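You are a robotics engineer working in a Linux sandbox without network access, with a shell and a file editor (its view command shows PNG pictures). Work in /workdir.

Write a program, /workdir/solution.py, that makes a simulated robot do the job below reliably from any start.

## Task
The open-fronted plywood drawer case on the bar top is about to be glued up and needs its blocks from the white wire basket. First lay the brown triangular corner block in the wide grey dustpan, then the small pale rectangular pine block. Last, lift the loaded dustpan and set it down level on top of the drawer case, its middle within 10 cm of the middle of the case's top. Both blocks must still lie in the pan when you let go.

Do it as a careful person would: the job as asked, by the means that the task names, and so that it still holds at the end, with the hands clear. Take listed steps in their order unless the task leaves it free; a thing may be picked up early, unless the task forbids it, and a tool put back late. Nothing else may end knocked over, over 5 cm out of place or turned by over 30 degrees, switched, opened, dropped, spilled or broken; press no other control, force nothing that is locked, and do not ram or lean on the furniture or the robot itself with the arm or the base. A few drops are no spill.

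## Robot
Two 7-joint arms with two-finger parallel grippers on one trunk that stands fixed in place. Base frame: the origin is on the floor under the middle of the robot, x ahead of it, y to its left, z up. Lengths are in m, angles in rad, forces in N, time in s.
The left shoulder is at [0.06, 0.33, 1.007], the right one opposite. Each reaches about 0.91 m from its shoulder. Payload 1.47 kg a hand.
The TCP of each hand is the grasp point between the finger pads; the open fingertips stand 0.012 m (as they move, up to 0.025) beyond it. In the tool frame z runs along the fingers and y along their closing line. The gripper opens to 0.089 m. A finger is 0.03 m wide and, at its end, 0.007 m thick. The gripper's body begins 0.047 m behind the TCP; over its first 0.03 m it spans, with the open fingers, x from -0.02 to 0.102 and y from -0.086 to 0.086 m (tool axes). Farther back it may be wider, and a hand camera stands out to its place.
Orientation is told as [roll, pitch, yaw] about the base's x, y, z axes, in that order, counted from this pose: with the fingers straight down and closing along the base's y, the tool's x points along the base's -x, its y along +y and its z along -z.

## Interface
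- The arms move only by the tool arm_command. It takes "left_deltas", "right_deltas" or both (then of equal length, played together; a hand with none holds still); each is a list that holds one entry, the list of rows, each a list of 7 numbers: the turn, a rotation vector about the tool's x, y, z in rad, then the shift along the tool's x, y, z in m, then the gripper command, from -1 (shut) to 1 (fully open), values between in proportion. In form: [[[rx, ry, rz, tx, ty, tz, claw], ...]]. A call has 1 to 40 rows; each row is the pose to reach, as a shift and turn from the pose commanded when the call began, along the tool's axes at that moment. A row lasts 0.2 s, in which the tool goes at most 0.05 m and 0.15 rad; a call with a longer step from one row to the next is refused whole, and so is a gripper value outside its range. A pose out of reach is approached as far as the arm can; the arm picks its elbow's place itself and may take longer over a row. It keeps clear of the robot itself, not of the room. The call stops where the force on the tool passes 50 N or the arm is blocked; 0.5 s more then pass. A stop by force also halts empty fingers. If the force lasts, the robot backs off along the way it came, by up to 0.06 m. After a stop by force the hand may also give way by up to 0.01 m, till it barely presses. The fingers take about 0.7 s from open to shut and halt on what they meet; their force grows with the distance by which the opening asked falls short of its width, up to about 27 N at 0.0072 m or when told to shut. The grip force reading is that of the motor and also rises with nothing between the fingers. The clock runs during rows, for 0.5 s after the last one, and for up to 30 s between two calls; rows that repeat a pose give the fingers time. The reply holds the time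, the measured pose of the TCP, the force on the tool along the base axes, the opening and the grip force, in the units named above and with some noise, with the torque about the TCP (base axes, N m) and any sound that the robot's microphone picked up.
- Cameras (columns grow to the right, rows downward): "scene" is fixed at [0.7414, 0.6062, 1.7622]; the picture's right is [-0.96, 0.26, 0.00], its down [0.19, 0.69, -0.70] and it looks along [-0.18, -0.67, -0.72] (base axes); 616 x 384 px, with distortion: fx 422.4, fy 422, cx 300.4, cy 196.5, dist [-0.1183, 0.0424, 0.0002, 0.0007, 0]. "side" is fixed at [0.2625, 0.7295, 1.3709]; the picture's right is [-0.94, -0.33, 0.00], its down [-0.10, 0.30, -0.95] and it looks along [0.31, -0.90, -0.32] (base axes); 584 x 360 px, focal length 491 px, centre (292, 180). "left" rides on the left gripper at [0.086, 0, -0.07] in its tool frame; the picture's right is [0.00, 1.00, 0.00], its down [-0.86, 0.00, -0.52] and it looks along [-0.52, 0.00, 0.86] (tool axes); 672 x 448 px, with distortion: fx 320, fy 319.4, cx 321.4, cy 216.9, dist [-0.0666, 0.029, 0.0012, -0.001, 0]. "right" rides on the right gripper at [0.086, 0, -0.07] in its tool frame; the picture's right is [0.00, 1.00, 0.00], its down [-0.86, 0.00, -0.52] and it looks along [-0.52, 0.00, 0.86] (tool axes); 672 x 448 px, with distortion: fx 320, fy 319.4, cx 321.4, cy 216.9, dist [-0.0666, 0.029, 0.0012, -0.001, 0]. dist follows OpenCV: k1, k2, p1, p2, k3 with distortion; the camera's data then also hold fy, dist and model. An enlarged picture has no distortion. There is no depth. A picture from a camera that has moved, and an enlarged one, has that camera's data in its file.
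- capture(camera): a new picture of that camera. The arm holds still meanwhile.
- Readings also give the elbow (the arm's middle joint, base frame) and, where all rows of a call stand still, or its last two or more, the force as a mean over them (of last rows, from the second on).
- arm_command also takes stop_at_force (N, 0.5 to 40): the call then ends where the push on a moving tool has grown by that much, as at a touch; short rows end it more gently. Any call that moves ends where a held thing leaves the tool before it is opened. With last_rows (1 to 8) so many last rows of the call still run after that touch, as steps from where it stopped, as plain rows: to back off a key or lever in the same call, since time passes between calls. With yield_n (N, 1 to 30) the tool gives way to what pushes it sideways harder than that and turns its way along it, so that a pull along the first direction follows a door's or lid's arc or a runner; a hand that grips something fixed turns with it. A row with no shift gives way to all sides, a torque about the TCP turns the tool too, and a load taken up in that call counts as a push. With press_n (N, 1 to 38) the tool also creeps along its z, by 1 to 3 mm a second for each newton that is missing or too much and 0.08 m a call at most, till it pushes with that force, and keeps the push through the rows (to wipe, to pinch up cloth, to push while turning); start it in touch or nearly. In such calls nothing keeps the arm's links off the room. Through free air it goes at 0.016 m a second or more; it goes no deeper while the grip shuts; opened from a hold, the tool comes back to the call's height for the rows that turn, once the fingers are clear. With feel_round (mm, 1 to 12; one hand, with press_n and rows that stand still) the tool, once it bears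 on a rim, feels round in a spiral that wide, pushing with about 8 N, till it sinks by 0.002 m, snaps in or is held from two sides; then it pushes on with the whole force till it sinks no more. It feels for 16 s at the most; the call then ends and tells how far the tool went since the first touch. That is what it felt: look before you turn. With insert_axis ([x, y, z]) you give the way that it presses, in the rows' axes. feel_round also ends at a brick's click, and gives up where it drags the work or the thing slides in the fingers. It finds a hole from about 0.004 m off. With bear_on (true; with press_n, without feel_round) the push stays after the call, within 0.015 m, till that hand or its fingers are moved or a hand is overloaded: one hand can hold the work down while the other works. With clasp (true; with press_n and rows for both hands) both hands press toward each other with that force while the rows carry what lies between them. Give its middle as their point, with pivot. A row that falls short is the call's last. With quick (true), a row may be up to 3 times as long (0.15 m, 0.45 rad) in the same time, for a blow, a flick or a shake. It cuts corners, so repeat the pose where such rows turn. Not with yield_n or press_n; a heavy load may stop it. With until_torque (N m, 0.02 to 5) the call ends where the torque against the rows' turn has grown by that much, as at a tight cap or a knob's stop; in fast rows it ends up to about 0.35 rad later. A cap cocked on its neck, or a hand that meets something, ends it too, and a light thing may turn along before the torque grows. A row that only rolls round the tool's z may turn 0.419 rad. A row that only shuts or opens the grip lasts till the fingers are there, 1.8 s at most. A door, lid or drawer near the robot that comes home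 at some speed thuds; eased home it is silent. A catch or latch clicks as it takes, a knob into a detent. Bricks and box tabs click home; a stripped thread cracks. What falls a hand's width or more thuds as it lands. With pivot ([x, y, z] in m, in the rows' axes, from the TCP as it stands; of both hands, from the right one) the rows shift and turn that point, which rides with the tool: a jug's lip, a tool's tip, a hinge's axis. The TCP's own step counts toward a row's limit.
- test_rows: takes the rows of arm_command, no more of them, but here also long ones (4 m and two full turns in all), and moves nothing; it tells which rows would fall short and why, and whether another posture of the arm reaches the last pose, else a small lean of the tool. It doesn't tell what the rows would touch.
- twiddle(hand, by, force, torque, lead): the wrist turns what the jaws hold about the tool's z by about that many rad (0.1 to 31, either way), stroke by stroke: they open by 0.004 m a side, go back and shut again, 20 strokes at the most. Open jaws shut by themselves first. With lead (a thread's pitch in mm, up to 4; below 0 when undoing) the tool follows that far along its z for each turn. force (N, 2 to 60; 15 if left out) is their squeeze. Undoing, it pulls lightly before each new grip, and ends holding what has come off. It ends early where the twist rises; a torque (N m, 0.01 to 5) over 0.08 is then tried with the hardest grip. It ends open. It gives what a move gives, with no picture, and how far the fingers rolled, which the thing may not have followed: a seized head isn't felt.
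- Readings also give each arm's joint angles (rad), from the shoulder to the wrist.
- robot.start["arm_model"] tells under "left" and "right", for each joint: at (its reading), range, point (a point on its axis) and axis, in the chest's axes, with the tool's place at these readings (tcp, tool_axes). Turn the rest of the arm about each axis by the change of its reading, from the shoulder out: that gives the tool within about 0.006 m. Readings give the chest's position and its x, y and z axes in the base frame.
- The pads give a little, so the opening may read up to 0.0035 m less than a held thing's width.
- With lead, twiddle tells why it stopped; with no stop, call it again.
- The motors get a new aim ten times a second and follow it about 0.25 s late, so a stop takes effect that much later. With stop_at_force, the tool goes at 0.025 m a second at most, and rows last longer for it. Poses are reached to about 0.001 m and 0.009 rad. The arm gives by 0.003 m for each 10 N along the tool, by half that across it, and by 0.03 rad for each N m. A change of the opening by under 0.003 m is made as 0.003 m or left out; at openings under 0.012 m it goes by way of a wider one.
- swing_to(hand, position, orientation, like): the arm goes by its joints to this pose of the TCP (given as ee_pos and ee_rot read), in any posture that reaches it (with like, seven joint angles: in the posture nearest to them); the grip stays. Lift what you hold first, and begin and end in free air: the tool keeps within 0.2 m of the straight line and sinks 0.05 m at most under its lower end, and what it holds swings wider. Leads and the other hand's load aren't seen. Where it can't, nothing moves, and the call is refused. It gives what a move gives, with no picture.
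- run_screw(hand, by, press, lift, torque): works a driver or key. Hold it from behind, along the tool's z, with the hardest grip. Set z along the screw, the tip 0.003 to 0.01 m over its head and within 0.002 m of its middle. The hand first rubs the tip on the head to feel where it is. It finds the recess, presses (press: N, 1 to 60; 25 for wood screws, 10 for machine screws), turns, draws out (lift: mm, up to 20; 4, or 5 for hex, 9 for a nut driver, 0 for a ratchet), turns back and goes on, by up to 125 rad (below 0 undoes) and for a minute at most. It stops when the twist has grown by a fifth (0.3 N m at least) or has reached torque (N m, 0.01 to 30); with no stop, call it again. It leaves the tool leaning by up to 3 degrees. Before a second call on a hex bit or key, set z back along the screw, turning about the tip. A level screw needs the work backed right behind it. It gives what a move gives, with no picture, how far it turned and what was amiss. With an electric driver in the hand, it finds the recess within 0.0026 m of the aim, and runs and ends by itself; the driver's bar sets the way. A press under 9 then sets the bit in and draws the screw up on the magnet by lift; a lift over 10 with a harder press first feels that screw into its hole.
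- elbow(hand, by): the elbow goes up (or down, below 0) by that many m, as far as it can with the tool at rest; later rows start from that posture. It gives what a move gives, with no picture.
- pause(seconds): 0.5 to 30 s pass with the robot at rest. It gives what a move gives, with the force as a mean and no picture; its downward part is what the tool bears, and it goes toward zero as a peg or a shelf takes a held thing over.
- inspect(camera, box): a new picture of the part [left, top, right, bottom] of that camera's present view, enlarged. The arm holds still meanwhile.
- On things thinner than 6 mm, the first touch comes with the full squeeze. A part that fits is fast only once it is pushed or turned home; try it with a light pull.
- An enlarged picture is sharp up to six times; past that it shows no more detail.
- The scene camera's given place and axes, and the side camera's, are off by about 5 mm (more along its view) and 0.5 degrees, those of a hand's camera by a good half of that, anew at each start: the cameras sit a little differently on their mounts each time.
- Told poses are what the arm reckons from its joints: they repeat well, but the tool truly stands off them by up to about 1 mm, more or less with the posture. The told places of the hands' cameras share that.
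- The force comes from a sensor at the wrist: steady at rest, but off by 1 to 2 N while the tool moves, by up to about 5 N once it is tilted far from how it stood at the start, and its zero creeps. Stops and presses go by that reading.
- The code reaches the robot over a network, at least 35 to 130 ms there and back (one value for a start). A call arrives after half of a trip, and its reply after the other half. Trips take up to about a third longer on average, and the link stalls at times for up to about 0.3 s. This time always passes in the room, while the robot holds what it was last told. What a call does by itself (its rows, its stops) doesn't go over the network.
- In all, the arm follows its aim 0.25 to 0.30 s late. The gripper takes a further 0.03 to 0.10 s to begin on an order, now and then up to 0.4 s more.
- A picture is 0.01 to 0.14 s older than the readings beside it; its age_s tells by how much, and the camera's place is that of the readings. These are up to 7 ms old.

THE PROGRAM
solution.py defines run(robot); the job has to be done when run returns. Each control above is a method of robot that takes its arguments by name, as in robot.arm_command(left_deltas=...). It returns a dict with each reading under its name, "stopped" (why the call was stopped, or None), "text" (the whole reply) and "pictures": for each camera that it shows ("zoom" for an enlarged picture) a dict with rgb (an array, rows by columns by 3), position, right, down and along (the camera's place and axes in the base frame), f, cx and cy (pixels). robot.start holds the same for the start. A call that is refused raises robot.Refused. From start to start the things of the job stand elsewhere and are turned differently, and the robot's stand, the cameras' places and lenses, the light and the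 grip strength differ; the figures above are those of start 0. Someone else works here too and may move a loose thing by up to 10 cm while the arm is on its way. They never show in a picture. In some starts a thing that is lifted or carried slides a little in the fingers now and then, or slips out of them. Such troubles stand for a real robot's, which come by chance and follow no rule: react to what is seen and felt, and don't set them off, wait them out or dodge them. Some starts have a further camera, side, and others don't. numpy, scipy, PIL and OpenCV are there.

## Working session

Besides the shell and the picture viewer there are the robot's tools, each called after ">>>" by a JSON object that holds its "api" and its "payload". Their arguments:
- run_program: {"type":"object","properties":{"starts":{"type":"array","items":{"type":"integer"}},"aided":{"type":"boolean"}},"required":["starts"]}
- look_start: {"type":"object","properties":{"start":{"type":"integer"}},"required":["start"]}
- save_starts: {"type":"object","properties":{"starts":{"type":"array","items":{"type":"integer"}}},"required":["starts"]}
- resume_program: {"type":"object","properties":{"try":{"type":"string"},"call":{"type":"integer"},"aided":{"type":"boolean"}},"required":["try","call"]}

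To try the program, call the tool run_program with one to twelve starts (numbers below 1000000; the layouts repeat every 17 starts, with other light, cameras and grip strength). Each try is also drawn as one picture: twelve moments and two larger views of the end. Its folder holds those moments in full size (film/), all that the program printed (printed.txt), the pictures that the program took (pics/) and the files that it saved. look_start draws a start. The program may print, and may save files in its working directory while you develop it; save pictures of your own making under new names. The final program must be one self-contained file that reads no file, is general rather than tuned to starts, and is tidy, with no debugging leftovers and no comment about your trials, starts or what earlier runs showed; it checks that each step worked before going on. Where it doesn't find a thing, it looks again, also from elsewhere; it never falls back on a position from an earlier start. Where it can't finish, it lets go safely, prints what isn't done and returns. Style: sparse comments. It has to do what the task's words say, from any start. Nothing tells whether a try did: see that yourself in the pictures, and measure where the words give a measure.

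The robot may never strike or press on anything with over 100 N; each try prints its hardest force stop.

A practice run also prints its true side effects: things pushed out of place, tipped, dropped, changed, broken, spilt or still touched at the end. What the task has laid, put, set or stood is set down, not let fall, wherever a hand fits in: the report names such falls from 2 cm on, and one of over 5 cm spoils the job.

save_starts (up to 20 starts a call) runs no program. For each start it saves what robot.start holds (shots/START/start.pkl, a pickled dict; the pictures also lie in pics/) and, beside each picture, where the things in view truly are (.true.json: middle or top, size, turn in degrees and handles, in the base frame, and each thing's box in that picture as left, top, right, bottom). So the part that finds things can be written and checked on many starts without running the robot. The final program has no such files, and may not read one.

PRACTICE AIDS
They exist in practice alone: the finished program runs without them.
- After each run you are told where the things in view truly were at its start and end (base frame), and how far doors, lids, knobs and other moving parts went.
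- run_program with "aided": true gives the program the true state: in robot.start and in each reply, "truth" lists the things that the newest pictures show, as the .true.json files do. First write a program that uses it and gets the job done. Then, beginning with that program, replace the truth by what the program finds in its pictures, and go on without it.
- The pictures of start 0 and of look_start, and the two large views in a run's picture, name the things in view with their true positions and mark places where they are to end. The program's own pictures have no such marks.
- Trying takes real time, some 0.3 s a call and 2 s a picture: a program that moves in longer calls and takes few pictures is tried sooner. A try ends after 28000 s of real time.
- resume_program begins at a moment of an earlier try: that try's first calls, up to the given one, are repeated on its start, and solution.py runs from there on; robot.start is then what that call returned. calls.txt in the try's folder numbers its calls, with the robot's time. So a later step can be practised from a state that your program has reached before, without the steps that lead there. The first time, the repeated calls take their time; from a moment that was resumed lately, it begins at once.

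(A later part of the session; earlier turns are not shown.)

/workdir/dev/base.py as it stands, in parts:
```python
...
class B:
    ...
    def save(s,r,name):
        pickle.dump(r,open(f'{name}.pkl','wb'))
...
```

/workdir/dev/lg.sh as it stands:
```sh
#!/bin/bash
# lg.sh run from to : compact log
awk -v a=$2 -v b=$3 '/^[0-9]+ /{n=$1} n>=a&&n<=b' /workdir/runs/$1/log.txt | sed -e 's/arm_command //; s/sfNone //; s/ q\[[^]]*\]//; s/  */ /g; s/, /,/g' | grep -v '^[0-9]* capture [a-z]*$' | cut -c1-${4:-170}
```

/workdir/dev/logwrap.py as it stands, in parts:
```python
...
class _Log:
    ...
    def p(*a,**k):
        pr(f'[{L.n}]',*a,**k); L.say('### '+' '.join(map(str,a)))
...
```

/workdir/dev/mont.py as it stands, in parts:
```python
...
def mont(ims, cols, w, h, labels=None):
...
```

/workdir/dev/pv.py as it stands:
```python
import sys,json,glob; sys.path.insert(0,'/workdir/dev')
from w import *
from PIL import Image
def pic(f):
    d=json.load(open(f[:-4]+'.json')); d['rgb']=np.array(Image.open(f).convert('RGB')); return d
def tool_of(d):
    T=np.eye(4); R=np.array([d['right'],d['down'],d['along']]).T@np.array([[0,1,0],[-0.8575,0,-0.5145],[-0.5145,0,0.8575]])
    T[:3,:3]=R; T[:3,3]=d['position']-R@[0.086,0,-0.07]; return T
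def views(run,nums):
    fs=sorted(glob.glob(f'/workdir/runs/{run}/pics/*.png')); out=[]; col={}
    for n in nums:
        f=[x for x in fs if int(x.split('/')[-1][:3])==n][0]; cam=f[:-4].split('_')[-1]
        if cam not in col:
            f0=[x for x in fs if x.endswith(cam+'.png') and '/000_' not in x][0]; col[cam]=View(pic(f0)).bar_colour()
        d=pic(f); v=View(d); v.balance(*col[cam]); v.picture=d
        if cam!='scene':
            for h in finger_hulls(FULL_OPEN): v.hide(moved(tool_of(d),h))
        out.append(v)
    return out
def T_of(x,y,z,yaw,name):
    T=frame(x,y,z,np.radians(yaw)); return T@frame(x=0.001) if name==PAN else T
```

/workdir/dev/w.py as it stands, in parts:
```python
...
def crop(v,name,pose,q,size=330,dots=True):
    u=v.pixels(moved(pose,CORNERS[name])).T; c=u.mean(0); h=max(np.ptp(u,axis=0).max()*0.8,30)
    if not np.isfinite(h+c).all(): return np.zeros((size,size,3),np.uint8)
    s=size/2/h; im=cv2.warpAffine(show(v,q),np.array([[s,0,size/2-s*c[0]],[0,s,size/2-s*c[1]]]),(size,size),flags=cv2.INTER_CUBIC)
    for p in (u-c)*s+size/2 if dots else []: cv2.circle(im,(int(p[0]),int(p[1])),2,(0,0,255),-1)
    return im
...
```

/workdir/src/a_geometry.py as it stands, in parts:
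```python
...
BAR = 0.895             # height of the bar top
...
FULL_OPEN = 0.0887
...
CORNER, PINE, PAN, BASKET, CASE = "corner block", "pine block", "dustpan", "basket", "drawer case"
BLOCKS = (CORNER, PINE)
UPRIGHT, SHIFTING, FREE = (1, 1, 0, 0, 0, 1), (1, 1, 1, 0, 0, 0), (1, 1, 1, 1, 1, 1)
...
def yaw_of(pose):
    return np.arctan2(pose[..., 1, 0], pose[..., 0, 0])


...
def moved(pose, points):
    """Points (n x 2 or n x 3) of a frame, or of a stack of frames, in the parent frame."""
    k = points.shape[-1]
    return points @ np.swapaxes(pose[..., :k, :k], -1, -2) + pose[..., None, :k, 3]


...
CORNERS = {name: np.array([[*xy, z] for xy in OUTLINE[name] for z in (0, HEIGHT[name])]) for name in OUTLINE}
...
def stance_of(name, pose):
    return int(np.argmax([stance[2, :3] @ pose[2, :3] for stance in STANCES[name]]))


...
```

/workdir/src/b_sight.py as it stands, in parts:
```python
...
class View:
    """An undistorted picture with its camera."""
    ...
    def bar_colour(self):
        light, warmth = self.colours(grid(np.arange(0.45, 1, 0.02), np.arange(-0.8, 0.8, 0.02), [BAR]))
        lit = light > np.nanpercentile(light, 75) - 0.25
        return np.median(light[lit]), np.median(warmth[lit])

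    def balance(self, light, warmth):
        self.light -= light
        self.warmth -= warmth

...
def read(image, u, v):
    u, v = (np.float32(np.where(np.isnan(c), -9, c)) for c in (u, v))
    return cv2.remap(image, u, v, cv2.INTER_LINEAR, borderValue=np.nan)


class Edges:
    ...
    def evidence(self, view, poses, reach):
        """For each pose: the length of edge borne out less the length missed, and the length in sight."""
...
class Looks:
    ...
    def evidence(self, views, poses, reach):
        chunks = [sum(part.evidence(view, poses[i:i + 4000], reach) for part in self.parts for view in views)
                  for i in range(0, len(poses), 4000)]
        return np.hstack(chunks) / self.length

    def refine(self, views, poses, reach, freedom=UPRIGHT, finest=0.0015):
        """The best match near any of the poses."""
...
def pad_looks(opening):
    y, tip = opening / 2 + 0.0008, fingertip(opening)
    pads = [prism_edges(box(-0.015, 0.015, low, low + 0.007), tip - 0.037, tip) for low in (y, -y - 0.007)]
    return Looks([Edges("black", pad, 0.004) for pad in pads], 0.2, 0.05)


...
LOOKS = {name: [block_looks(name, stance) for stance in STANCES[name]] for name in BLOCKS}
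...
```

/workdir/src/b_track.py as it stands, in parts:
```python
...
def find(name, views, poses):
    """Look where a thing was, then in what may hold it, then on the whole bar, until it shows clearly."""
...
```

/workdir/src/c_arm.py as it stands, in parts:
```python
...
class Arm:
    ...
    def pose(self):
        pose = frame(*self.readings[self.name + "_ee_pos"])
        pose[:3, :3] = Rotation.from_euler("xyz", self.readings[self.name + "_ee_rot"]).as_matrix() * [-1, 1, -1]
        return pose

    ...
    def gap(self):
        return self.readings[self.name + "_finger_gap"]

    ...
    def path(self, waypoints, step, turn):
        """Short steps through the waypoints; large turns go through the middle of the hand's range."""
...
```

View /workdir/dev/m1.png

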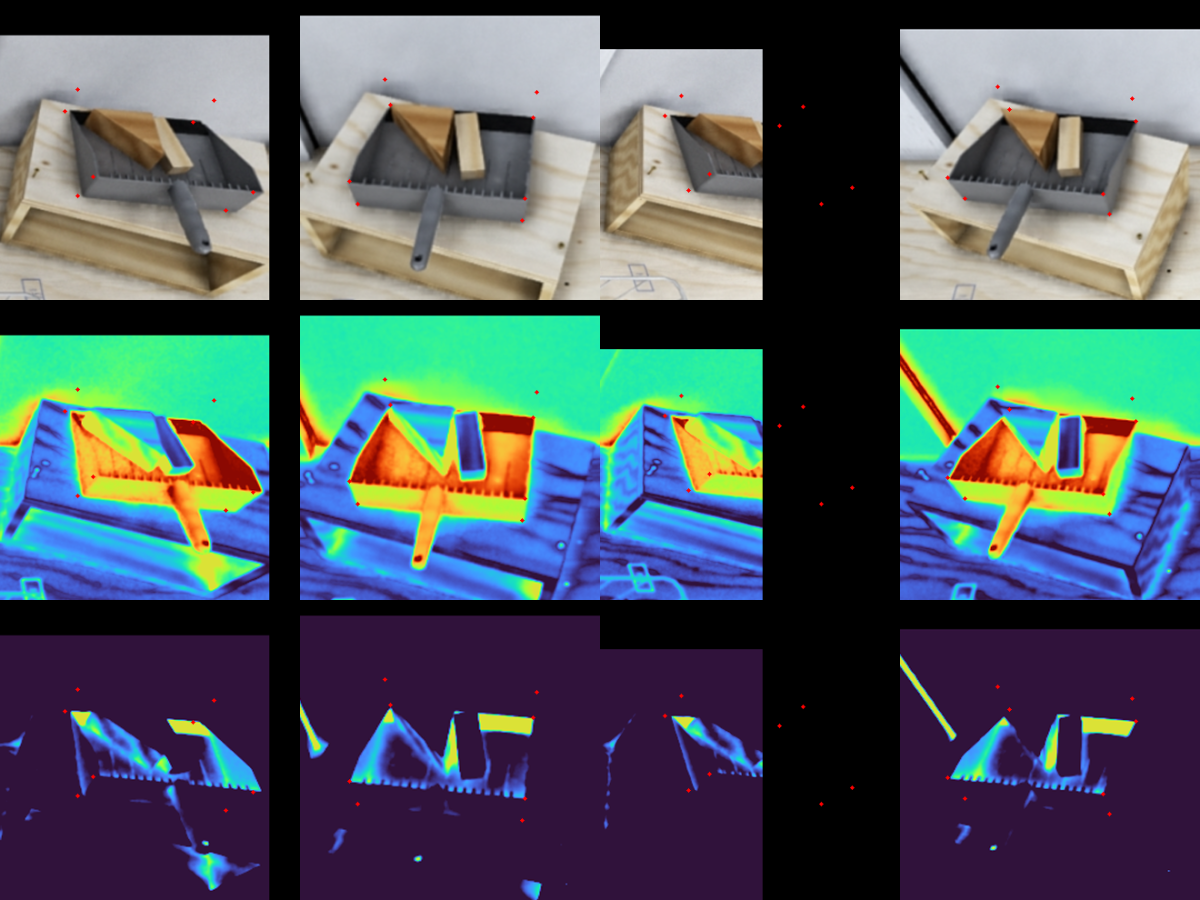

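>>> {"api": "run_program", "payload": {"starts": [61,64], "aided": true}}

```text
start 61: the program ran to its end; ended at 240 s after 131 calls; force stops 0; side effects: none; picture: runs/028_start61/film.png
truly, at the start (base frame, m): corner block middle [0.55, 0.09, 0.92], turned -90.0 degrees; dustpan middle [0.57, -0.378, 0.927], turned 90.0 degrees; pine block middle [0.55, 0.23, 0.91], turned 0.0 degrees; plywood drawer case middle [0.903, -0.253, 0.965], turned -102.0 degrees; freezer basket middle [0.55, 0.16, 0.98], turned 0.0 degrees; heavy program button middle [0.4, -0.058, 0.815], slid to -0.0 (shut 0.0, open 0.002); normal program button middle [0.4, -0.082, 0.815], slid to -0.0 (shut 0.0, open 0.002); eco program button middle [0.4, -0.105, 0.815], slid to -0.0 (shut 0.0, open 0.002)
truly, at the end (base frame, m): corner block middle [0.947, -0.314, 1.061], turned -97.0 degrees; dustpan middle [0.869, -0.244, 1.068], turned -12.0 degrees; pine block middle [0.93, -0.2, 1.049], turned -159.0 degrees; plywood drawer case middle [0.903, -0.253, 0.965], turned -102.0 degrees
truly, parts that move: heavy program button slides from 0 (shut) to 2 (open) mm: -0 at the start, -0 to -0 on the way, -0 at the end; normal program button slides from 0 (shut) to 2 (open) mm: -0 at the start, -0 to -0 on the way, -0 at the end; eco program button slides from 0 (shut) to 2 (open) mm: -0 at the start, -0 to -0 on the way, -0 at the end; half driven screw slides from 0 (shut) to 16 (open) mm: 9.7 at the start, 9.7 to 9.7 on the way, 9.7 at the end; started screw slides from 0 (shut) to 16 (open) mm: 0.1 at the start, 0.1 to 0.1 on the way, 0.1 at the end; tape hook slides from 0 (shut) to 600 (open) mm: -0 at the start, -0 to -0 on the way, -0 at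 the end; tape measure lock slides from 0 (shut) to 13 (open) mm: 0 at the start, 0 to 0 on the way, 0 at the end; short bar clamp trigger turns from 0 (shut) to 24 (open) degrees: -0 at the start, -0 to -0 on the way, -0 at the end
[8] carry dustpan
[51] Setback: the corner block slipped out of the fingers.
[131] Done: both blocks lie in the pan, which stands on the middle of the case.

start 64: the program ran to its end; ended at 484 s after 257 calls; force stops 0; side effects: none; picture: runs/028_start64/film.png
truly, at the start (base frame, m): corner block middle [0.55, 0.14, 0.92], turned -90.0 degrees; dustpan middle [0.498, -0.305, 0.927], turned 94.0 degrees; pine block middle [0.55, 0.28, 0.91], turned 0.0 degrees; plywood drawer case middle [0.896, -0.217, 0.965], turned -108.0 degrees; freezer basket middle [0.55, 0.21, 0.98], turned 0.0 degrees; heavy program button middle [0.4, -0.008, 0.815], slid to -0.0 (shut 0.0, open 0.002); normal program button middle [0.4, -0.031, 0.815], slid to -0.0 (shut 0.0, open 0.002); eco program button middle [0.4, -0.055, 0.815], slid to -0.0 (shut 0.0, open 0.002); glass program button middle [0.4, -0.078, 0.815], slid to -0.0 (shut 0.0, open 0.002); rapid program button middle [0.4, -0.102, 0.815], slid to -0.0 (shut 0.0, open 0.002); rinse program button middle [0.4, -0.125, 0.815], slid to -0.0 (shut 0.0, open 0.002)
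truly, at the end (base frame, m): corner block middle [0.895, -0.254, 1.059], turned -112.0 degrees; dustpan middle [0.864, -0.212, 1.068], turned -8.0 degrees; pine block middle [0.922, -0.158, 1.049], turned 175.0 degrees; plywood drawer case middle [0.896, -0.217, 0.965], turned -108.0 degrees; freezer basket middle [0.549, 0.21, 0.98], turned 0.0 degrees
truly, parts that move: heavy program button slides from 0 (shut) to 2 (open) mm: -0 at the start, -0 to -0 on the way, -0 at the end; normal program button slides from 0 (shut) to 2 (open) mm: -0 at the start, -0 to -0 on the way, -0 at the end; eco program button slides from 0 (shut) to 2 (open) mm: -0 at the start, -0 to -0 on the way, -0 at the end; glass program button slides from 0 (shut) to 2 (open) mm: -0 at the start, -0 to -0 on the way, -0 at the end; rapid program button slides from 0 (shut) to 2 (open) mm: -0 at the start, -0 to -0 on the way, -0 at the end; rinse program button slides from 0 (shut) to 2 (open) mm: -0 at the start, -0 to -0 on the way, -0 at the end; tape hook slides from 0 (shut) to 600 (open) mm: -0 at the start, -0 to -0 on the way, -0 at the end; tape measure lock slides from 0 (shut) to 13 (open) mm: 0 at the start, 0 to 0 on the way, 0 at the end
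[22] Setback: the corner block slipped out of the fingers.
[31] drag corner block
[58] Setback: the corner block has moved.
[67] drag corner block
[98] Setback: the corner block slipped out of the fingers.
[120] Setback: the right arm did not arrive (stopped in row 1 (left hand): the held thing left the tool; the commanded pose is now the measured one).
[257] Done: both blocks lie in the pan, which stands on the middle of the case.
```

```bash
cd /workdir; dev/lg.sh 028_start64 14 24 170 | grep -v '?'; echo ...; dev/lg.sh 028_start64 90 128 170 | grep -v '?' | grep -v swing_to; echo; dev/lg.sh 028_start61 44 52 170 | grep -v '?'; grep -n "grip" runs/028_start64/log.txt | head -3 | cut -c1-200
```

```text
15 left n1 t43.2 p[0.5234,0.1635,0.9869] r[ 0. 25. 45.] e1.28 gap0.089 F[-0.3,-0.1,-1.3] T[-0.03,0.01,0.01] 
16 left n12 sf5 t46.2 p[0.5228,0.1633,0.9261] r[-0. 25. 45.] e1.27 gap0.089 F[-0.2,-0.2,-0.8] T[0.0,0.01,0.0] 
17 left n1 t48.0 p[0.5228,0.1634,0.9264] r[-0. 25. 45.] e1.27 gap0.0707 F[-0.1,0.1,-1.1] T[-0.05,0.02,0.0] 
18 left n3 t49.3 p[0.5226,0.1632,0.9469] r[-0. 25. 45.] e1.27 gap0.0707 F[0.0,-0.3,-2.1] T[0.0,0.04,-0.01] 
 ~ corner block [0.55,0.14,0.94] yaw -90.0 tilt 0 z [0.921,0.959]
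19 left n7 t51.3 p[0.5232,0.164,1.1112] r[ 0. 25. 45.] e1.27 gap0.0707 F[0.2,-0.1,-2.7] T[-0.05,0.1,-0.01] 
 ~ corner block [0.55,0.141,1.105] yaw -90.0 tilt 0 z [1.085,1.124]
20 right n1 t52.1 p[0.4204,-0.5592,1.3804] r[ 0. 58. -146.] e1.30 gap0.089 F[0.3,0.2,1.8] T[-0.14,0.22,-0.02] 
21 left n2 t53.2 p[0.5235,0.1637,1.1816] r[-3. 24. 44.] e1.27 gap0.0707 F[0.1,0.1,-2.3] T[-0.05,0.06,-0.01] 
 ~ corner block [0.551,0.14,1.177] yaw -90.0 tilt 3 z [1.155,1.199]
22 left n15 t54.8 p[0.5214,0.0478,1.1783] r[-3. 28. 65.] e1.28 gap0.0 F[0.1,0.0,-0.6] T[-0.04,0.01,-0.02] stopped in row 5 (left hand): the held thing left the tool; the 
 ~ corner block [0.546,0.077,0.951] yaw -161.0 tilt 90 z [0.901,1.001]
### Setback: the corner block slipped out of the fingers.
23 swing_to left n0 t57.6 p[0.4508,0.4501,1.41] r[ 0. 57. 180.] e1.28 gap0.0 F[1.6,-1.8,-1.6] T[0.12,-0.08,0.23] 
24 left n1 t60.1 p[0.4497,0.4502,1.4104] r[ 0. 57. -180.] e1.28 gap0.089 F[1.6,-2.1,-1.3] T[0.14,-0.04,0.28] 
...
90 left n2 t196.8 p[0.5369,0.1329,1.1112] r[ 0. 10. 143.] e1.30 gap0.089 F[0.2,-0.5,-0.5] T[0.06,0.01,0.01] 
92 left n26 sf5 t202.9 p[0.5373,0.1331,0.9856] r[ -0. 10. 143.] e1.30 gap0.089 F[0.2,-0.6,-0.4] T[0.08,0.02,0.02] 
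94 left n1 t203.9 p[0.5389,0.1325,0.9841] r[ 0. 10. 144.] e1.30 gap0.089 F[0.3,-0.9,0.0] T[0.13,0.03,0.03] 
95 left n12 sf5 t206.9 p[0.5379,0.1312,0.9241] r[ 0. 10. 144.] e1.29 gap0.089 F[0.0,-0.5,-0.5] T[0.06,-0.03,0.02] 
96 left n1 t208.8 p[0.5379,0.1314,0.9246] r[ 0. 10. 144.] e1.29 gap0.0707 F[-0.3,-0.6,-0.4] T[0.09,-0.06,0.02] 
97 left n3 t210.0 p[0.5381,0.1313,0.9447] r[ 0. 10. 144.] e1.30 gap0.0707 F[0.1,-0.5,-1.5] T[0.04,0.01,0.01] 
 ~ corner block [0.558,0.162,0.94] yaw 98.0 tilt 180 z [0.921,0.959]
98 left n7 t211.8 p[0.5369,0.1318,1.0466] r[ 0. 10. 143.] e1.30 gap0.0 F[0.3,-0.5,-0.4] T[0.06,0.03,0.01] stopped in row 5 (left hand): the held thing left the tool; the 
 ~ corner block [0.558,0.162,0.92] yaw 98.0 tilt 180 z [0.901,0.939]
### Setback: the corner block slipped out of the fingers.
99 left n4 t213.3 p[0.5368,0.1319,1.1694] r[ 0. 10. 143.] e1.30 gap0.0 F[0.6,-0.5,0.0] T[0.07,0.08,0.01] 
101 left n1 t216.7 p[0.45,0.4498,1.4101] r[ 0. 57. -180.] e1.28 gap0.089 F[1.5,-2.1,-1.8] T[0.15,-0.1,0.29] 
105 left n4 t220.1 p[0.4302,0.4498,1.3604] r[ -0. 32. -180.] e1.30 gap0.089 F[0.5,-1.0,-0.6] T[0.1,0.01,0.09] 
106 right n4 t221.5 p[0.4301,-0.4508,1.36] r[ 0. 32. 180.] e1.30 gap0.089 F[0.2,-0.2,1.1] T[0.03,0.12,0.01] 
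### load corner block left cost 13.81 grip [-0.025 -0.025 0.023] [-45. 5. 0.] open 0.089 goal [ 0.463 -0.241 0.898] -86 () {}
111 left n2 t229.2 p[0.5356,0.1344,1.1121] r[ 0. 5. 143.] e1.30 gap0.089 F[0.3,-0.7,-0.1] T[0.09,0.04,0.02] 
113 left n26 sf5 t235.2 p[0.537,0.1329,0.9839] r[ 0. 5. 143.] e1.29 gap0.089 F[0.3,-0.4,-0.4] T[0.06,0.03,0.01] 
115 left n1 t236.3 p[0.5366,0.1314,0.9841] r[ -0. 5. 143.] e1.29 gap0.089 F[0.5,-0.5,-0.5] T[0.07,0.07,0.01] 
116 left n13 sf5 t239.5 p[0.5364,0.1323,0.9226] r[ -0. 5. 143.] e1.29 gap0.089 F[0.3,-0.2,-0.4] T[0.02,0.04,0.01] 
117 left n1 t241.3 p[0.5368,0.1322,0.923] r[ -0. 5. 143.] e1.29 gap0.0707 F[0.4,-0.5,-0.4] T[0.05,0.02,0.01] 
118 left n3 t242.5 p[0.5363,0.1324,0.9431] r[ -0. 5. 143.] e1.29 gap0.0707 F[0.2,-0.4,-1.0] T[0.05,0.04,0.01] 
 ~ corner block [0.557,0.162,0.94] yaw 98.0 tilt 180 z [0.921,0.959]
119 left n7 t244.6 p[0.5377,0.133,1.112] r[ -0. 5. 143.] e1.30 gap0.071 F[0.4,-0.2,-0.2] T[0.04,0.06,0.01] 
 ~ corner block [0.557,0.163,1.045] yaw 99.0 tilt 173 z [1.018,1.072]
120 right n1 t245.0 p[0.4199,-0.5597,1.3801] r[ -0. 57. -146.] e1.30 gap0.089 F[0.6,0.1,1.3] T[-0.1,0.19,0.03] stopped in row 1 (left hand): the held thing left the tool;
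 ~ corner block [0.551,0.166,0.92] yaw 106.0 tilt 180 z [0.901,0.939]
### Setback: the right arm did not arrive (stopped in row 1 (left hand): the held thing left the tool; the commanded pose is now the measured one).
121 left n2 t246.1 p[0.5368,0.1319,1.1705] r[ -0. 5. 144.] e1.29 gap0.0 F[0.4,0.2,-0.4] T[-0.03,0.06,0.01] 
123 left n1 t249.4 p[0.4501,0.1396,1.4107] r[ 0. 57. -180.] e1.29 gap0.089 F[1.6,-2.0,-1.7] T[0.13,-0.08,0.27] 
127 right n4 t254.3 p[0.43,-0.1401,1.3595] r[ 0. 32. -180.] e1.30 gap0.089 F[0.3,-0.7,0.5] T[0.1,0.09,0.06] 
128 left n4 t255.7 p[0.4295,0.1406,1.3597] r[ -0. 32. 180.] e1.30 gap0.089 F[0.8,-1.2,-0.1] T[0.13,0.1,0.1] 

44 left n1 t86.5 p[0.5248,0.1134,0.9865] r[ 0. 25. 45.] e1.27 gap0.0888 F[-0.6,0.6,0.2] T[-0.03,-0.13,0.05] 
45 left n12 sf5 t89.5 p[0.5239,0.1125,0.9271] r[ 0. 25. 45.] e1.27 gap0.0888 F[-1.0,-0.2,0.9] T[0.06,-0.18,0.03] 
46 left n1 t91.0 p[0.5238,0.1121,0.9273] r[-0. 25. 45.] e1.27 gap0.0709 F[-1.3,-0.5,0.7] T[0.05,-0.17,0.02] 
47 left n3 t92.2 p[0.5233,0.1122,0.9465] r[-0. 25. 45.] e1.27 gap0.0709 F[-1.3,-0.2,-0.4] T[0.06,-0.18,0.04] 
 ~ corner block [0.55,0.089,0.939] yaw -90.0 tilt 0 z [0.92,0.958]
48 left n7 t94.2 p[0.524,0.1119,1.1123] r[-0. 25. 45.] e1.27 gap0.0709 F[-1.0,-0.1,-0.1] T[0.06,-0.18,0.03] 
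 ~ corner block [0.55,0.088,1.105] yaw -90.0 tilt 0 z [1.086,1.124]
49 right n1 t95.0 p[0.4198,-0.5602,1.3798] r[ 0. 57. -145.] e1.30 gap0.0888 F[0.3,0.2,0.0] T[-0.02,0.02,0.01] 
50 left n2 t96.0 p[0.5236,0.1111,1.1822] r[-6. 23. 42.] e1.27 gap0.0709 F[-1.2,-0.4,-0.3] T[0.1,-0.18,0.05] 
 ~ corner block [0.551,0.087,1.178] yaw -90.0 tilt 6 z [1.153,1.203]
51 left n20 t100.8 p[0.5834,-0.2071,1.1724] r[ 6. 42. 153.] e1.24 gap0.0 F[-1.1,0.1,0.0] T[-0.03,-0.1,0.06] stopped in row 20 (left hand): the held thing left the tool; t
 ~ corner block [0.621,-0.161,0.92] yaw 3.0 tilt 2 z [0.899,0.941]
### Setback: the corner block slipped out of the fingers.
52 swing_to left n0 t103.8 p[0.451,0.4501,1.4093] r[ 1. 57. -180.] e1.28 gap0.0 F[0.4,1.1,-0.8] T[-0.1,-0.07,-0.13] 
14:### load corner block left cost 7.77 grip [-0.025 -0.025  0.026] [-45.  25.  -0.] open 0.089 goal [ 0.547 -0.248  0.898] -11 () {}
50:### drag corner block left cost 2.13 grip [-0.05   0.074  0.019] [  0.  52. -90.] open 0.000 goal [0.549 0.197 0.951] -8 () {}
80:### load corner block left cost 15.55 grip [-0.025 -0.025  0.024] [-45. -10.   0.] open 0.089 goal [ 0.462 -0.268  0.898] -146 () {}
```

```bash
cd /workdir; dev/lg.sh 028_start61 100 131 170 | grep -v swing_to; python3 - <<'P'
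from PIL import Image
d='/workdir/runs/027_start64/pics/'
fs=['208_left','210_right','221_right','222_left','228_right','229_left','230_scene','232_right','233_left']
im=Image.new('RGB',(1344,896))
for i,f in enumerate(fs): im.paste(Image.open(d+f+'.png').resize((448,298)),((i%3)*448,(i//3)*298))
im.save('/workdir/dev/m1.png')
P
```

```text
100 right n1 t191.3 p[0.562,-0.3619,0.978] r[ 0. 45. -90.] e1.27 gap0.0399 F[0.1,0.2,0.3] T[-0.03,0.0,0.01] 
101 right n13 sf5 t194.5 p[0.5613,-0.3199,0.934] r[ -1. 45. -90.] e1.27 gap0.0399 F[0.3,-0.3,0.3] T[-0.02,0.02,0.01] 
 ~ corner block [0.621,-0.158,0.92] yaw 3.0 tilt 2 z [0.899,0.941]
 ~ dustpan [0.561,-0.247,0.927] yaw 90.0 tilt 0 z [0.895,0.959]
 ~ pine block [0.51,-0.194,0.908] yaw -60.0 tilt 0 z [0.898,0.918]
102 right n1 t195.8 p[0.5612,-0.3199,0.9341] r[ -1. 45. -90.] e1.27 gap0.0221 F[-0.1,0.5,0.4] T[-0.08,0.07,-0.02] 
103 right n6 t197.6 p[0.5613,-0.3201,0.9598] r[ -0. 45. -90.] e1.27 gap0.0221 F[0.1,0.6,-3.5] T[-0.52,0.03,0.01] 
 ~ corner block [0.621,-0.157,0.944] yaw 3.0 tilt 2 z [0.923,0.964]
 ~ dustpan [0.561,-0.246,0.952] yaw 90.0 tilt 1 z [0.918,0.985]
 ~ pine block [0.511,-0.194,0.933] yaw -60.0 tilt 0 z [0.923,0.942]
104 right n10 t200.2 p[0.5611,-0.3204,1.1563] r[ -0. 45. -90.] e1.28 gap0.0221 F[-0.1,0.4,-3.8] T[-0.47,0.0,-0.01] 
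 ~ corner block [0.621,-0.158,1.141] yaw 3.0 tilt 2 z [1.12,1.163]
 ~ dustpan [0.561,-0.247,1.149] yaw 90.0 tilt 0 z [1.116,1.182]
 ~ pine block [0.511,-0.194,1.131] yaw -60.0 tilt 0 z [1.121,1.141]
 ? held sag 0.000 at [0.561,-0.19,1.141] yaw90 st0 lean0 err -0,-5,+1 +0.0deg
108 right n31 t208.4 p[0.798,-0.23,1.1567] r[ 0. 45. 168.] e1.24 gap0.0221 F[-0.2,0.2,-3.7] T[0.07,0.43,-0.03] 
 ~ corner block [0.947,-0.315,1.14] yaw -98.0 tilt 2 z [1.12,1.161]
 ~ dustpan [0.87,-0.245,1.149] yaw -12.0 tilt 1 z [1.114,1.183]
 ~ pine block [0.931,-0.202,1.129] yaw -160.0 tilt 0 z [1.119,1.139]
 ? 33 find_near drawer case v1 q0.00 s0.08 at [0.901,-0.249,0.965] yaw-100 st0 lean0 err -2,+4,-0 +1.6deg 0.1s
 ? 34 find_near drawer case v2 q0.49 s0.95 at [0.907,-0.253,0.965] yaw-101 st0 lean0 err +4,-0,-0 +0.6deg 0.2s
111 right n20 sf6 t213.4 p[0.7981,-0.2288,1.0745] r[ 0. 46. 168.] e1.25 gap0.0221 F[0.3,0.2,-1.4] T[0.0,0.28,-0.05] stopped in row 20 (right hand): the force on the tool 
 ~ corner block [0.948,-0.315,1.061] yaw -98.0 tilt 3 z [1.04,1.083]
 ~ dustpan [0.87,-0.244,1.068] yaw -12.0 tilt 0 z [1.034,1.101]
 ~ pine block [0.932,-0.201,1.049] yaw -160.0 tilt 1 z [1.039,1.06]
112 right n1 t215.2 p[0.7984,-0.2293,1.0745] r[ -0. 45. 167.] e1.24 gap0.0403 F[0.7,0.2,1.3] T[-0.04,0.12,-0.02] 
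113 right n7 t217.2 p[0.7565,-0.2205,1.1152] r[ -0. 45. 167.] e1.27 gap0.0403 F[-0.3,0.4,-0.2] T[-0.08,-0.04,-0.05] 
 ~ pine block [0.93,-0.2,1.049] yaw -159.0 tilt 1 z [1.039,1.059]
114 right n2 t218.3 p[0.7568,-0.2204,1.1856] r[ -0. 45. 168.] e1.27 gap0.0403 F[-0.1,0.1,0.1] T[-0.03,0.01,-0.03] 
116 right n1 t222.8 p[0.45,-0.2603,1.4101] r[ 0. 57. -180.] e1.27 gap0.0888 F[-0.6,0.5,-0.2] T[-0.07,-0.07,-0.07] 
120 left n4 t227.2 p[0.4305,0.2604,1.3601] r[ 0. 32. -180.] e1.30 gap0.0888 F[0.3,0.3,-0.4] T[-0.04,-0.01,-0.02] 
121 right n4 t228.7 p[0.4294,-0.2592,1.3605] r[ -0. 32. 180.] e1.29 gap0.0888 F[0.5,0.7,0.0] T[-0.11,0.07,-0.07] 
 ? 35 find drawer case v4 q0.51 s2.89 at [0.903,-0.253,0.965] yaw-102 st0 lean0 err -0,+0,-0 -0.1deg 0.4s
 ? 36 find basket v4 q0.83 s2.97 at [0.551,0.16,0.972] yaw-0 st0 lean0 err +1,+0,+0 -0.1deg 0.4s
 ? 37 find dustpan v4 q0.38 s1.78 at [0.931,-0.257,1.058] yaw-12 st0 lean0 err +1,+0,+0 -0.3deg 2.7s
 ? 38 find corner block v4 q0.57 s2.14 at [0.935,-0.298,1.057] yaw-98 st0 lean0 err +3,-2,-2 -0.8deg 0.3s
 ? 39 find pine block v4 q0.66 s1.86 at [0.933,-0.2,1.047] yaw-157 st0 lean0 err +3,-0,-1 +2.0deg 0.3s
128 right n4 t237.8 p[0.4299,-0.45,1.3605] r[ 0. 32. -180.] e1.30 gap0.0888 F[-0.1,1.1,-0.2] T[-0.15,-0.02,-0.09] 
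129 left n4 t239.4 p[0.43,0.4492,1.3598] r[ 0. 31. -180.] e1.30 gap0.0888 F[0.0,0.0,-0.3] T[-0.01,-0.02,-0.01] 
 ? 40 find dustpan v8 q0.40 s3.09 at [0.931,-0.256,1.058] yaw-12 st0 lean0 err +1,+1,+0 -0.2deg 4.6s
### Done: both blocks lie in the pan,which stands on the middle of the case.
```

View /workdir/dev/m1.png

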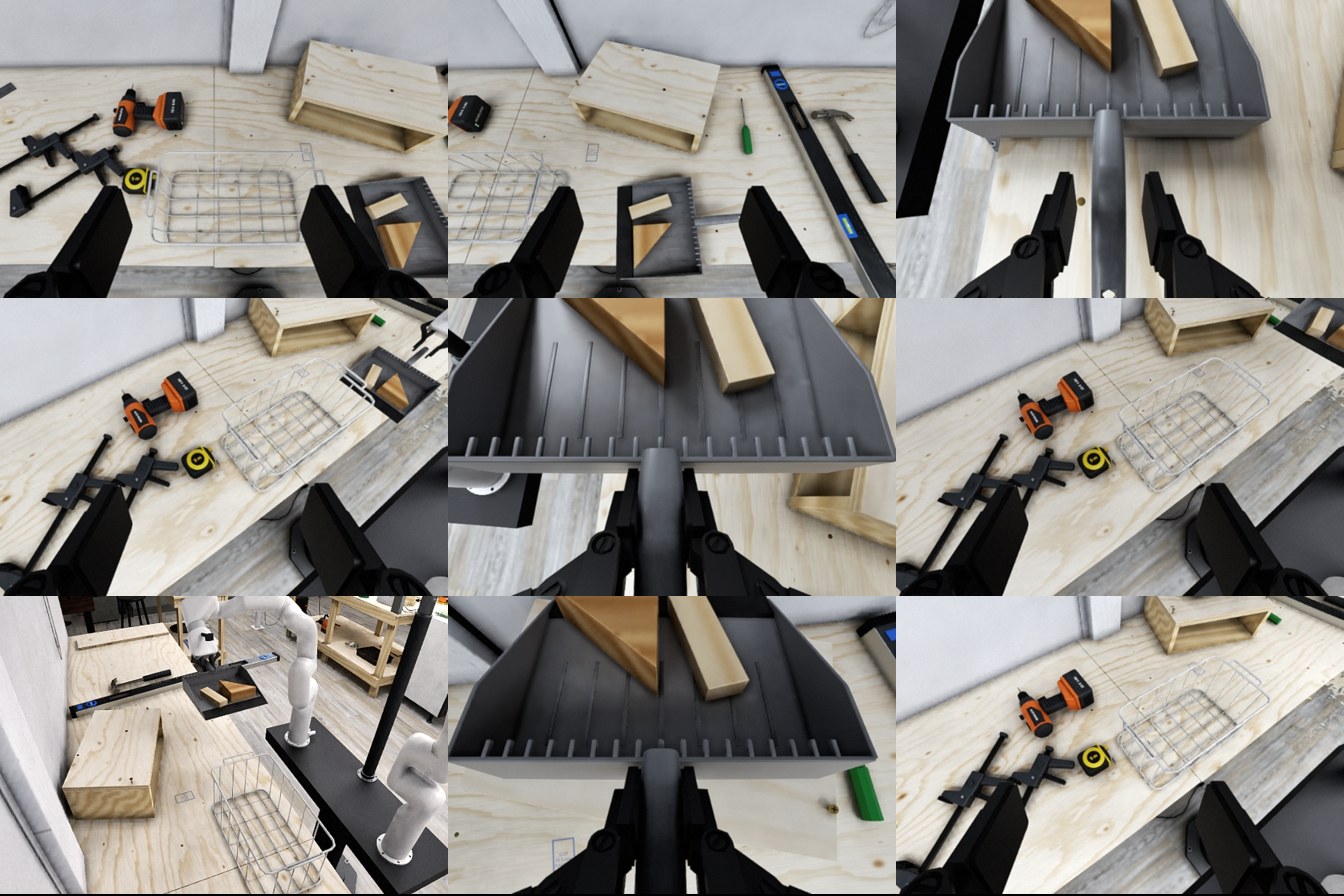

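```bash
cd /workdir; cat > dev/slips.py <<'P'
import glob,re,sys,numpy as np
for f in sorted(glob.glob('/workdir/runs/*/log.txt')):
    name=f.split('/')[3]
    if name<sys.argv[1]: continue
    L=open(f).read().split('\n'); held=None; out=[]; z={}; cur=None
    ev=[]
    for l in L:
        m=re.match(r'(\d+) (\w+) (left|right) n(\d+) sf(\S+) t(\S+) p\[(.*?)\].*gap(\S+)',l)
        if m: ev.append(dict(n=int(m[1]),arm=m[3],t=float(m[6]),p=np.array(eval(m[7])),gap=float(m[8]),th={},sf=m[5],lost='left the tool' in l)); continue
        m=re.match(r' +~ (.*?) \[(.*?)\] yaw (\S+) tilt (\S+)',l)
        if m and ev: ev[-1]['th'][m[1]]=(np.array(eval(m[2])),float(m[4]))
        m=re.match(r'### (load|carry) (corner block|pine block|dustpan) (\w+)',l)
        if m: ev.append(dict(start=m[2],arm=m[3]))
    s=''
    for e in ev:
        if 'start' in e: cur=e; s+=' | '+e['start'][:3]+':'; ref=None; continue
        if not cur or e['arm']!=cur['arm']: continue
        if e['lost']: s+=' OUT'; cur=None; continue
        if cur['start'] in e['th']:
            c,tilt=e['th'][cur['start']]
            if c[2]<0.935 and ref is None: continue
            d=(c[2]-e['p'][2])*1000
            if ref is None: ref=d
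            elif abs(d-ref)>2.5: s+=f' {d-ref:+.0f}'+(f'/{tilt:.0f}°' if 2<tilt<178 else ''); ref=d
    print(name,s[:230])
P
python3 dev/slips.py 016
```

```text
016_start34  | dus: | cor: | pin: | dus:
016_start36  | cor: -6/11° +6 +4 | pin: -4 -6/12° -7 | dus:
017_start18  | dus: | cor: | pin: | dus:
017_start26  | cor: | cor: -3/18° +4 | pin: | dus: | dus:
017_start30  | cor: | cor: +3/17° -3 | cor: -6 | pin: -6/16° -7 | dus: -15/8° +8
017_start31  | dus: | cor: +5/12° -5 | pin: -9/23° +3/12° +3/3° -3 | dus: -6/5° +5
020_start26  | cor: -3/12° +3 | pin: | dus:
020_start37  | cor: | cor: | cor: | cor: | cor: | cor: | cor: | cor: | cor: | cor: | cor: | cor: | cor: | cor: | cor: | cor: | cor: | cor: | cor: | cor: | cor: | cor: | cor:
020_start38  | cor: | cor: | pin: | dus:
020_start39  | dus: | cor: OUT | cor: | pin: -4/14° | dus: -9/5°
020_start40  | cor: +8/15° -7/3° | pin: +3/9° -4 | dus:
020_start41  | cor: | pin: +4/17° -3/5° | dus:
021_start37  | cor: -5 OUT | pin: -3/4° -4 | dus: OUT | dus:
021_start42  | cor: | pin: | dus:
021_start43  | cor: OUT | cor: OUT | pin: +4/14° -4 | dus: -5
021_start44  | dus: | cor: +3/6° -5/17° | pin: | dus:
021_start46  | cor: +3/6° -3 | pin: | dus:
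021_start47  | cor: | pin: | dus:
021_start48  | dus: | cor: -8/14° +7 | pin: | dus: +3
021_start49  | cor: | pin: | dus:
021_start51  | dus: -4/3° +3 | cor: OUT | cor: -3 | pin: | dus:
022_start52  | dus: | cor: | cor: -275/95°
022_start53  | cor: -258 +215 | cor: -254
022_start54  | cor: | cor: -239 | cor: -258 +219 | cor: | pin: -247 | pin: -252 | pin: | dus: +3
022_start57  | cor: -255 +215 | cor: -258 +218 | cor: -7/15° +5/3° | pin: -245 | pin: -243/90° +218/90° | pin: | dus: +3
022_start58  | cor: OUT | cor: -254 +216 | cor: -3 -250 +214 | cor: -8 +11/17° -7/6° -3 | pin: -248 | pin: -248 | pin: | dus:
022_start60  | cor: OUT | cor: -4/3° -217/90°
023_start60  | cor: -60/90° | cor: -273/90°
024_start60  | cor: OUT | cor: OUT | pin: -3/13° -4/4° +4 | dus:
025_start53  | cor: | cor: +3/14° -3 | pin: +3/6° -3 | dus:
026_start52  | cor: | pin: | dus:
028_start61  | dus: | cor: +3/6° OUT | pin: | dus:
028_start64  | cor: OUT | cor: | cor: OUT | cor: -64/173° | cor: +4/158° -12/169° -7 | cor: -6 | pin: -3/5° -4 | dus: +3
```

```bash
cd /workdir; python3 - <<'P'
import sys; sys.path.insert(0,'/workdir/dev')
from pv import *
def rel(P,n): 
    r=np.linalg.inv(P[PAN])@P[n]; return np.round(r[:2,3],3),round(np.degrees(yaw_of(r))),moved(r,CORNERS[n])[:,0].max().round(3)
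V=views('027_start64',[208,210,213,214])
P={PAN:T_of(0.498,-0.305,BAR,94,PAN)}; P[PAN]=find(PAN,V,P).pose
for n in BLOCKS: m=find(n,V,P); P[n]=m.pose; print('before',n,round(m.quality,2),rel(P,n))
P={PAN:T_of(0.862,-0.21,1.035,-8,PAN),CORNER:T_of(0.944,-0.168,1.038,82,CORNER),PINE:T_of(0.937,-0.247,1.038,-174,PINE)}
for n in BLOCKS: print('after',n,rel(P,n))
P
```

```text
before corner block 0.29 (array([0.059, 0.046]), 91, np.float64(0.11))
before pine block 0.6 (array([ 0.073, -0.05 ]), 15, np.float64(0.133))
after corner block (array([0.074, 0.053]), 90, np.float64(0.124))
after pine block (array([ 0.078, -0.026]), -166, np.float64(0.138))
```

```bash
cd /workdir; python3 - <<'P'
import sys; sys.path.insert(0,'/workdir/dev')
from pv import *
V=views('027_start64',[208,210,213,214])
P={PAN:T_of(0.498,-0.305,BAR,94,PAN)}; m=find(PAN,V,P); P[PAN]=m.pose; print(m.quality)
m=find(CORNER,V,P); print(m.quality,m.seen,m.pose[:3,3],stance_of(CORNER,m.pose))
L=LOOKS[CORNER][0]
for v in V: print(L.evidence([v],m.pose[None],0.003)[:,0])
m2=L.refine(V,m.pose[None],0.008); print(m2.quality,m2.pose[:3,3])
ims=[crop(V[i],CORNER,m.pose,q) for q in ('rgb','brown','warmth') for i in range(4)]
cv2.imwrite('/workdir/dev/m1.png',mont(ims,4,280,280,['']*12))
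P
sed -n 150,185p runs/027_start64/calls.txt | tr '\n' ';'
```

```text
0.46838135
0.2890667 4.0657783 [ 0.44775444 -0.24972947  0.898     ] 0
[0.4145318 0.9373055]
[-0.00359759  1.035315  ]
[0.7053879 1.1455872]
[0.05897898 0.94757104]
0.28572288 [ 0.44787687 -0.24964574  0.898     ]
150 264.7 s swing_to;151 266.9 s swing_to;152 268.7 s arm_command;153 268.8 s capture;154 274.5 s arm_command;155 274.6 s capture;156 275.5 s arm_command;157 278.6 s arm_command;158 280.3 s arm_command;159 281.7 s arm_command;160 283.8 s arm_command;161 285.4 s arm_command;162 286.4 s arm_command;163 290.2 s arm_command;164 291.6 s arm_command;165 291.7 s capture;166 296.6 s arm_command;167 296.7 s capture;168 297.0 s capture;169 298.1 s arm_command;170 301.0 s arm_command;171 302.2 s arm_command;172 304.2 s arm_command;173 305.9 s arm_command;174 308.1 s swing_to;175 309.4 s arm_command;176 312.2 s swing_to;177 312.3 s capture;178 312.4 s capture;179 313.8 s arm_command;180 315.6 s arm_command;181 315.7 s capture;182 315.8 s capture;183 319.7 s swing_to;184 323.2 s swing_to;185 324.3 s arm_command;
```

View /workdir/dev/m1.png

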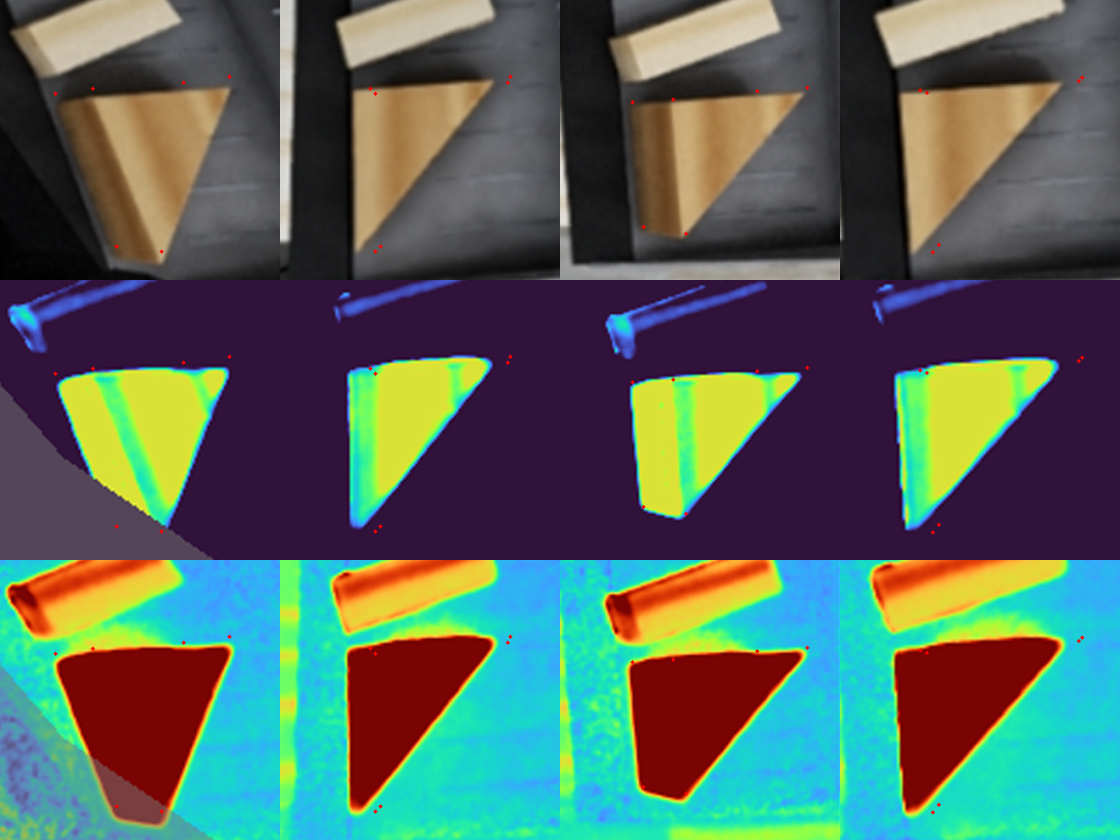

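```bash
cd /workdir; python3 - <<'P'
s=open('dev/pv.py').read()
s=s.replace("col[cam]=View(pic(f0)).bar_colour()","""d0=pic(f0); v0=View(d0); col[cam]=v0.bar_colour(); v0.balance(*col[cam])
            if cam!='scene':
                T0=tool_of(d0); p=pad_looks(FULL_OPEN).refine([v0],T0[None],0.004,SHIFTING,0.0003); mt[cam]=(np.linalg.inv(T0)@p.pose)[:3,3]*(p.quality>0.1)""").replace("col={}","col={}; mt={}")
s=s.replace("            for h in finger","            v.position=v.position-tool_of(d)[:3,:3]@mt[cam]\n            for h in finger")
open('dev/pv.py','w').write(s)
P
python3 - <<'P'
import sys; sys.path.insert(0,'/workdir/dev')
from pv import *
def rel(P,n): 
    r=np.linalg.inv(P[PAN])@P[n]; return np.round(r[:2,3],3),round(np.degrees(yaw_of(r))),moved(r,CORNERS[n])[:,0].max().round(3)
V=views('027_start64',[208,210,213,214])
P={PAN:T_of(0.498,-0.305,BAR,94,PAN)}; P[PAN]=find(PAN,V,P).pose
for n in BLOCKS: m=find(n,V,P); P[n]=m.pose; print('before',n,round(m.quality,2),rel(P,n))
V=views('027_start64',[242,243,246,247,251,252,255,256,260,261,264,265])
T=T_of(0.862,-0.21,1.035,-8,PAN); L=LOOKS[PAN][0]
for k in (4,8,12):
    m=L.refine(V[:k],T[None],0.008); print(k,m.quality,m.seen,m.pose[:3,3],np.degrees(yaw_of(m.pose)))
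print([np.round(sum(p.evidence(v,m.pose[None],0.003)[:,0] for v in V),2) for p in L.parts])
P
grep -h "find dustpan" runs/02[0-8]*/log.txt | awk '{print $6,$7,$9}' | sed 's/q//' | awk '{split($3,a,","); print (a[3]+0>1?"case":"bar"), $2}' | head -0
python3 - <<'P'
import glob,re,numpy as np
q={True:[],False:[]}
for f in glob.glob('/workdir/runs/02[0-8]*/log.txt'):
    for l in open(f):
        m=re.match(r'  \? \d+ find dustpan v(\d+) q(\S+) s(\S+) at (\[.*?\])',l)
        if m: q[eval(m[4])[2]>1].append(float(m[2]))
for k in q: print('on case' if k else 'on bar',len(q[k]),np.percentile(q[k],[0,5,25,50,100]))
P
```

```text
before corner block 0.54 (array([0.07 , 0.049]), 90, np.float64(0.121))
before pine block 0.68 (array([ 0.073, -0.051]), 15, np.float64(0.133))
4 0.21719114 1.8144908 [ 0.86376001 -0.20727873  1.035     ] -7.600486788928434
8 0.1860559 3.2157009 [ 0.86378151 -0.20669481  1.035     ] -7.288591584521025
12 0.19699791 5.0395513 [ 0.86464326 -0.2077173   1.035     ] -6.9997590153189115
[array([1.47, 4.27], dtype=float32), array([0.14, 1.67], dtype=float32), array([0.18, 3.13], dtype=float32)]
on case 26 [0.3    0.3325 0.4    0.46   0.54  ]
on bar 250 [0.34 0.36 0.45 0.52 0.65]
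```

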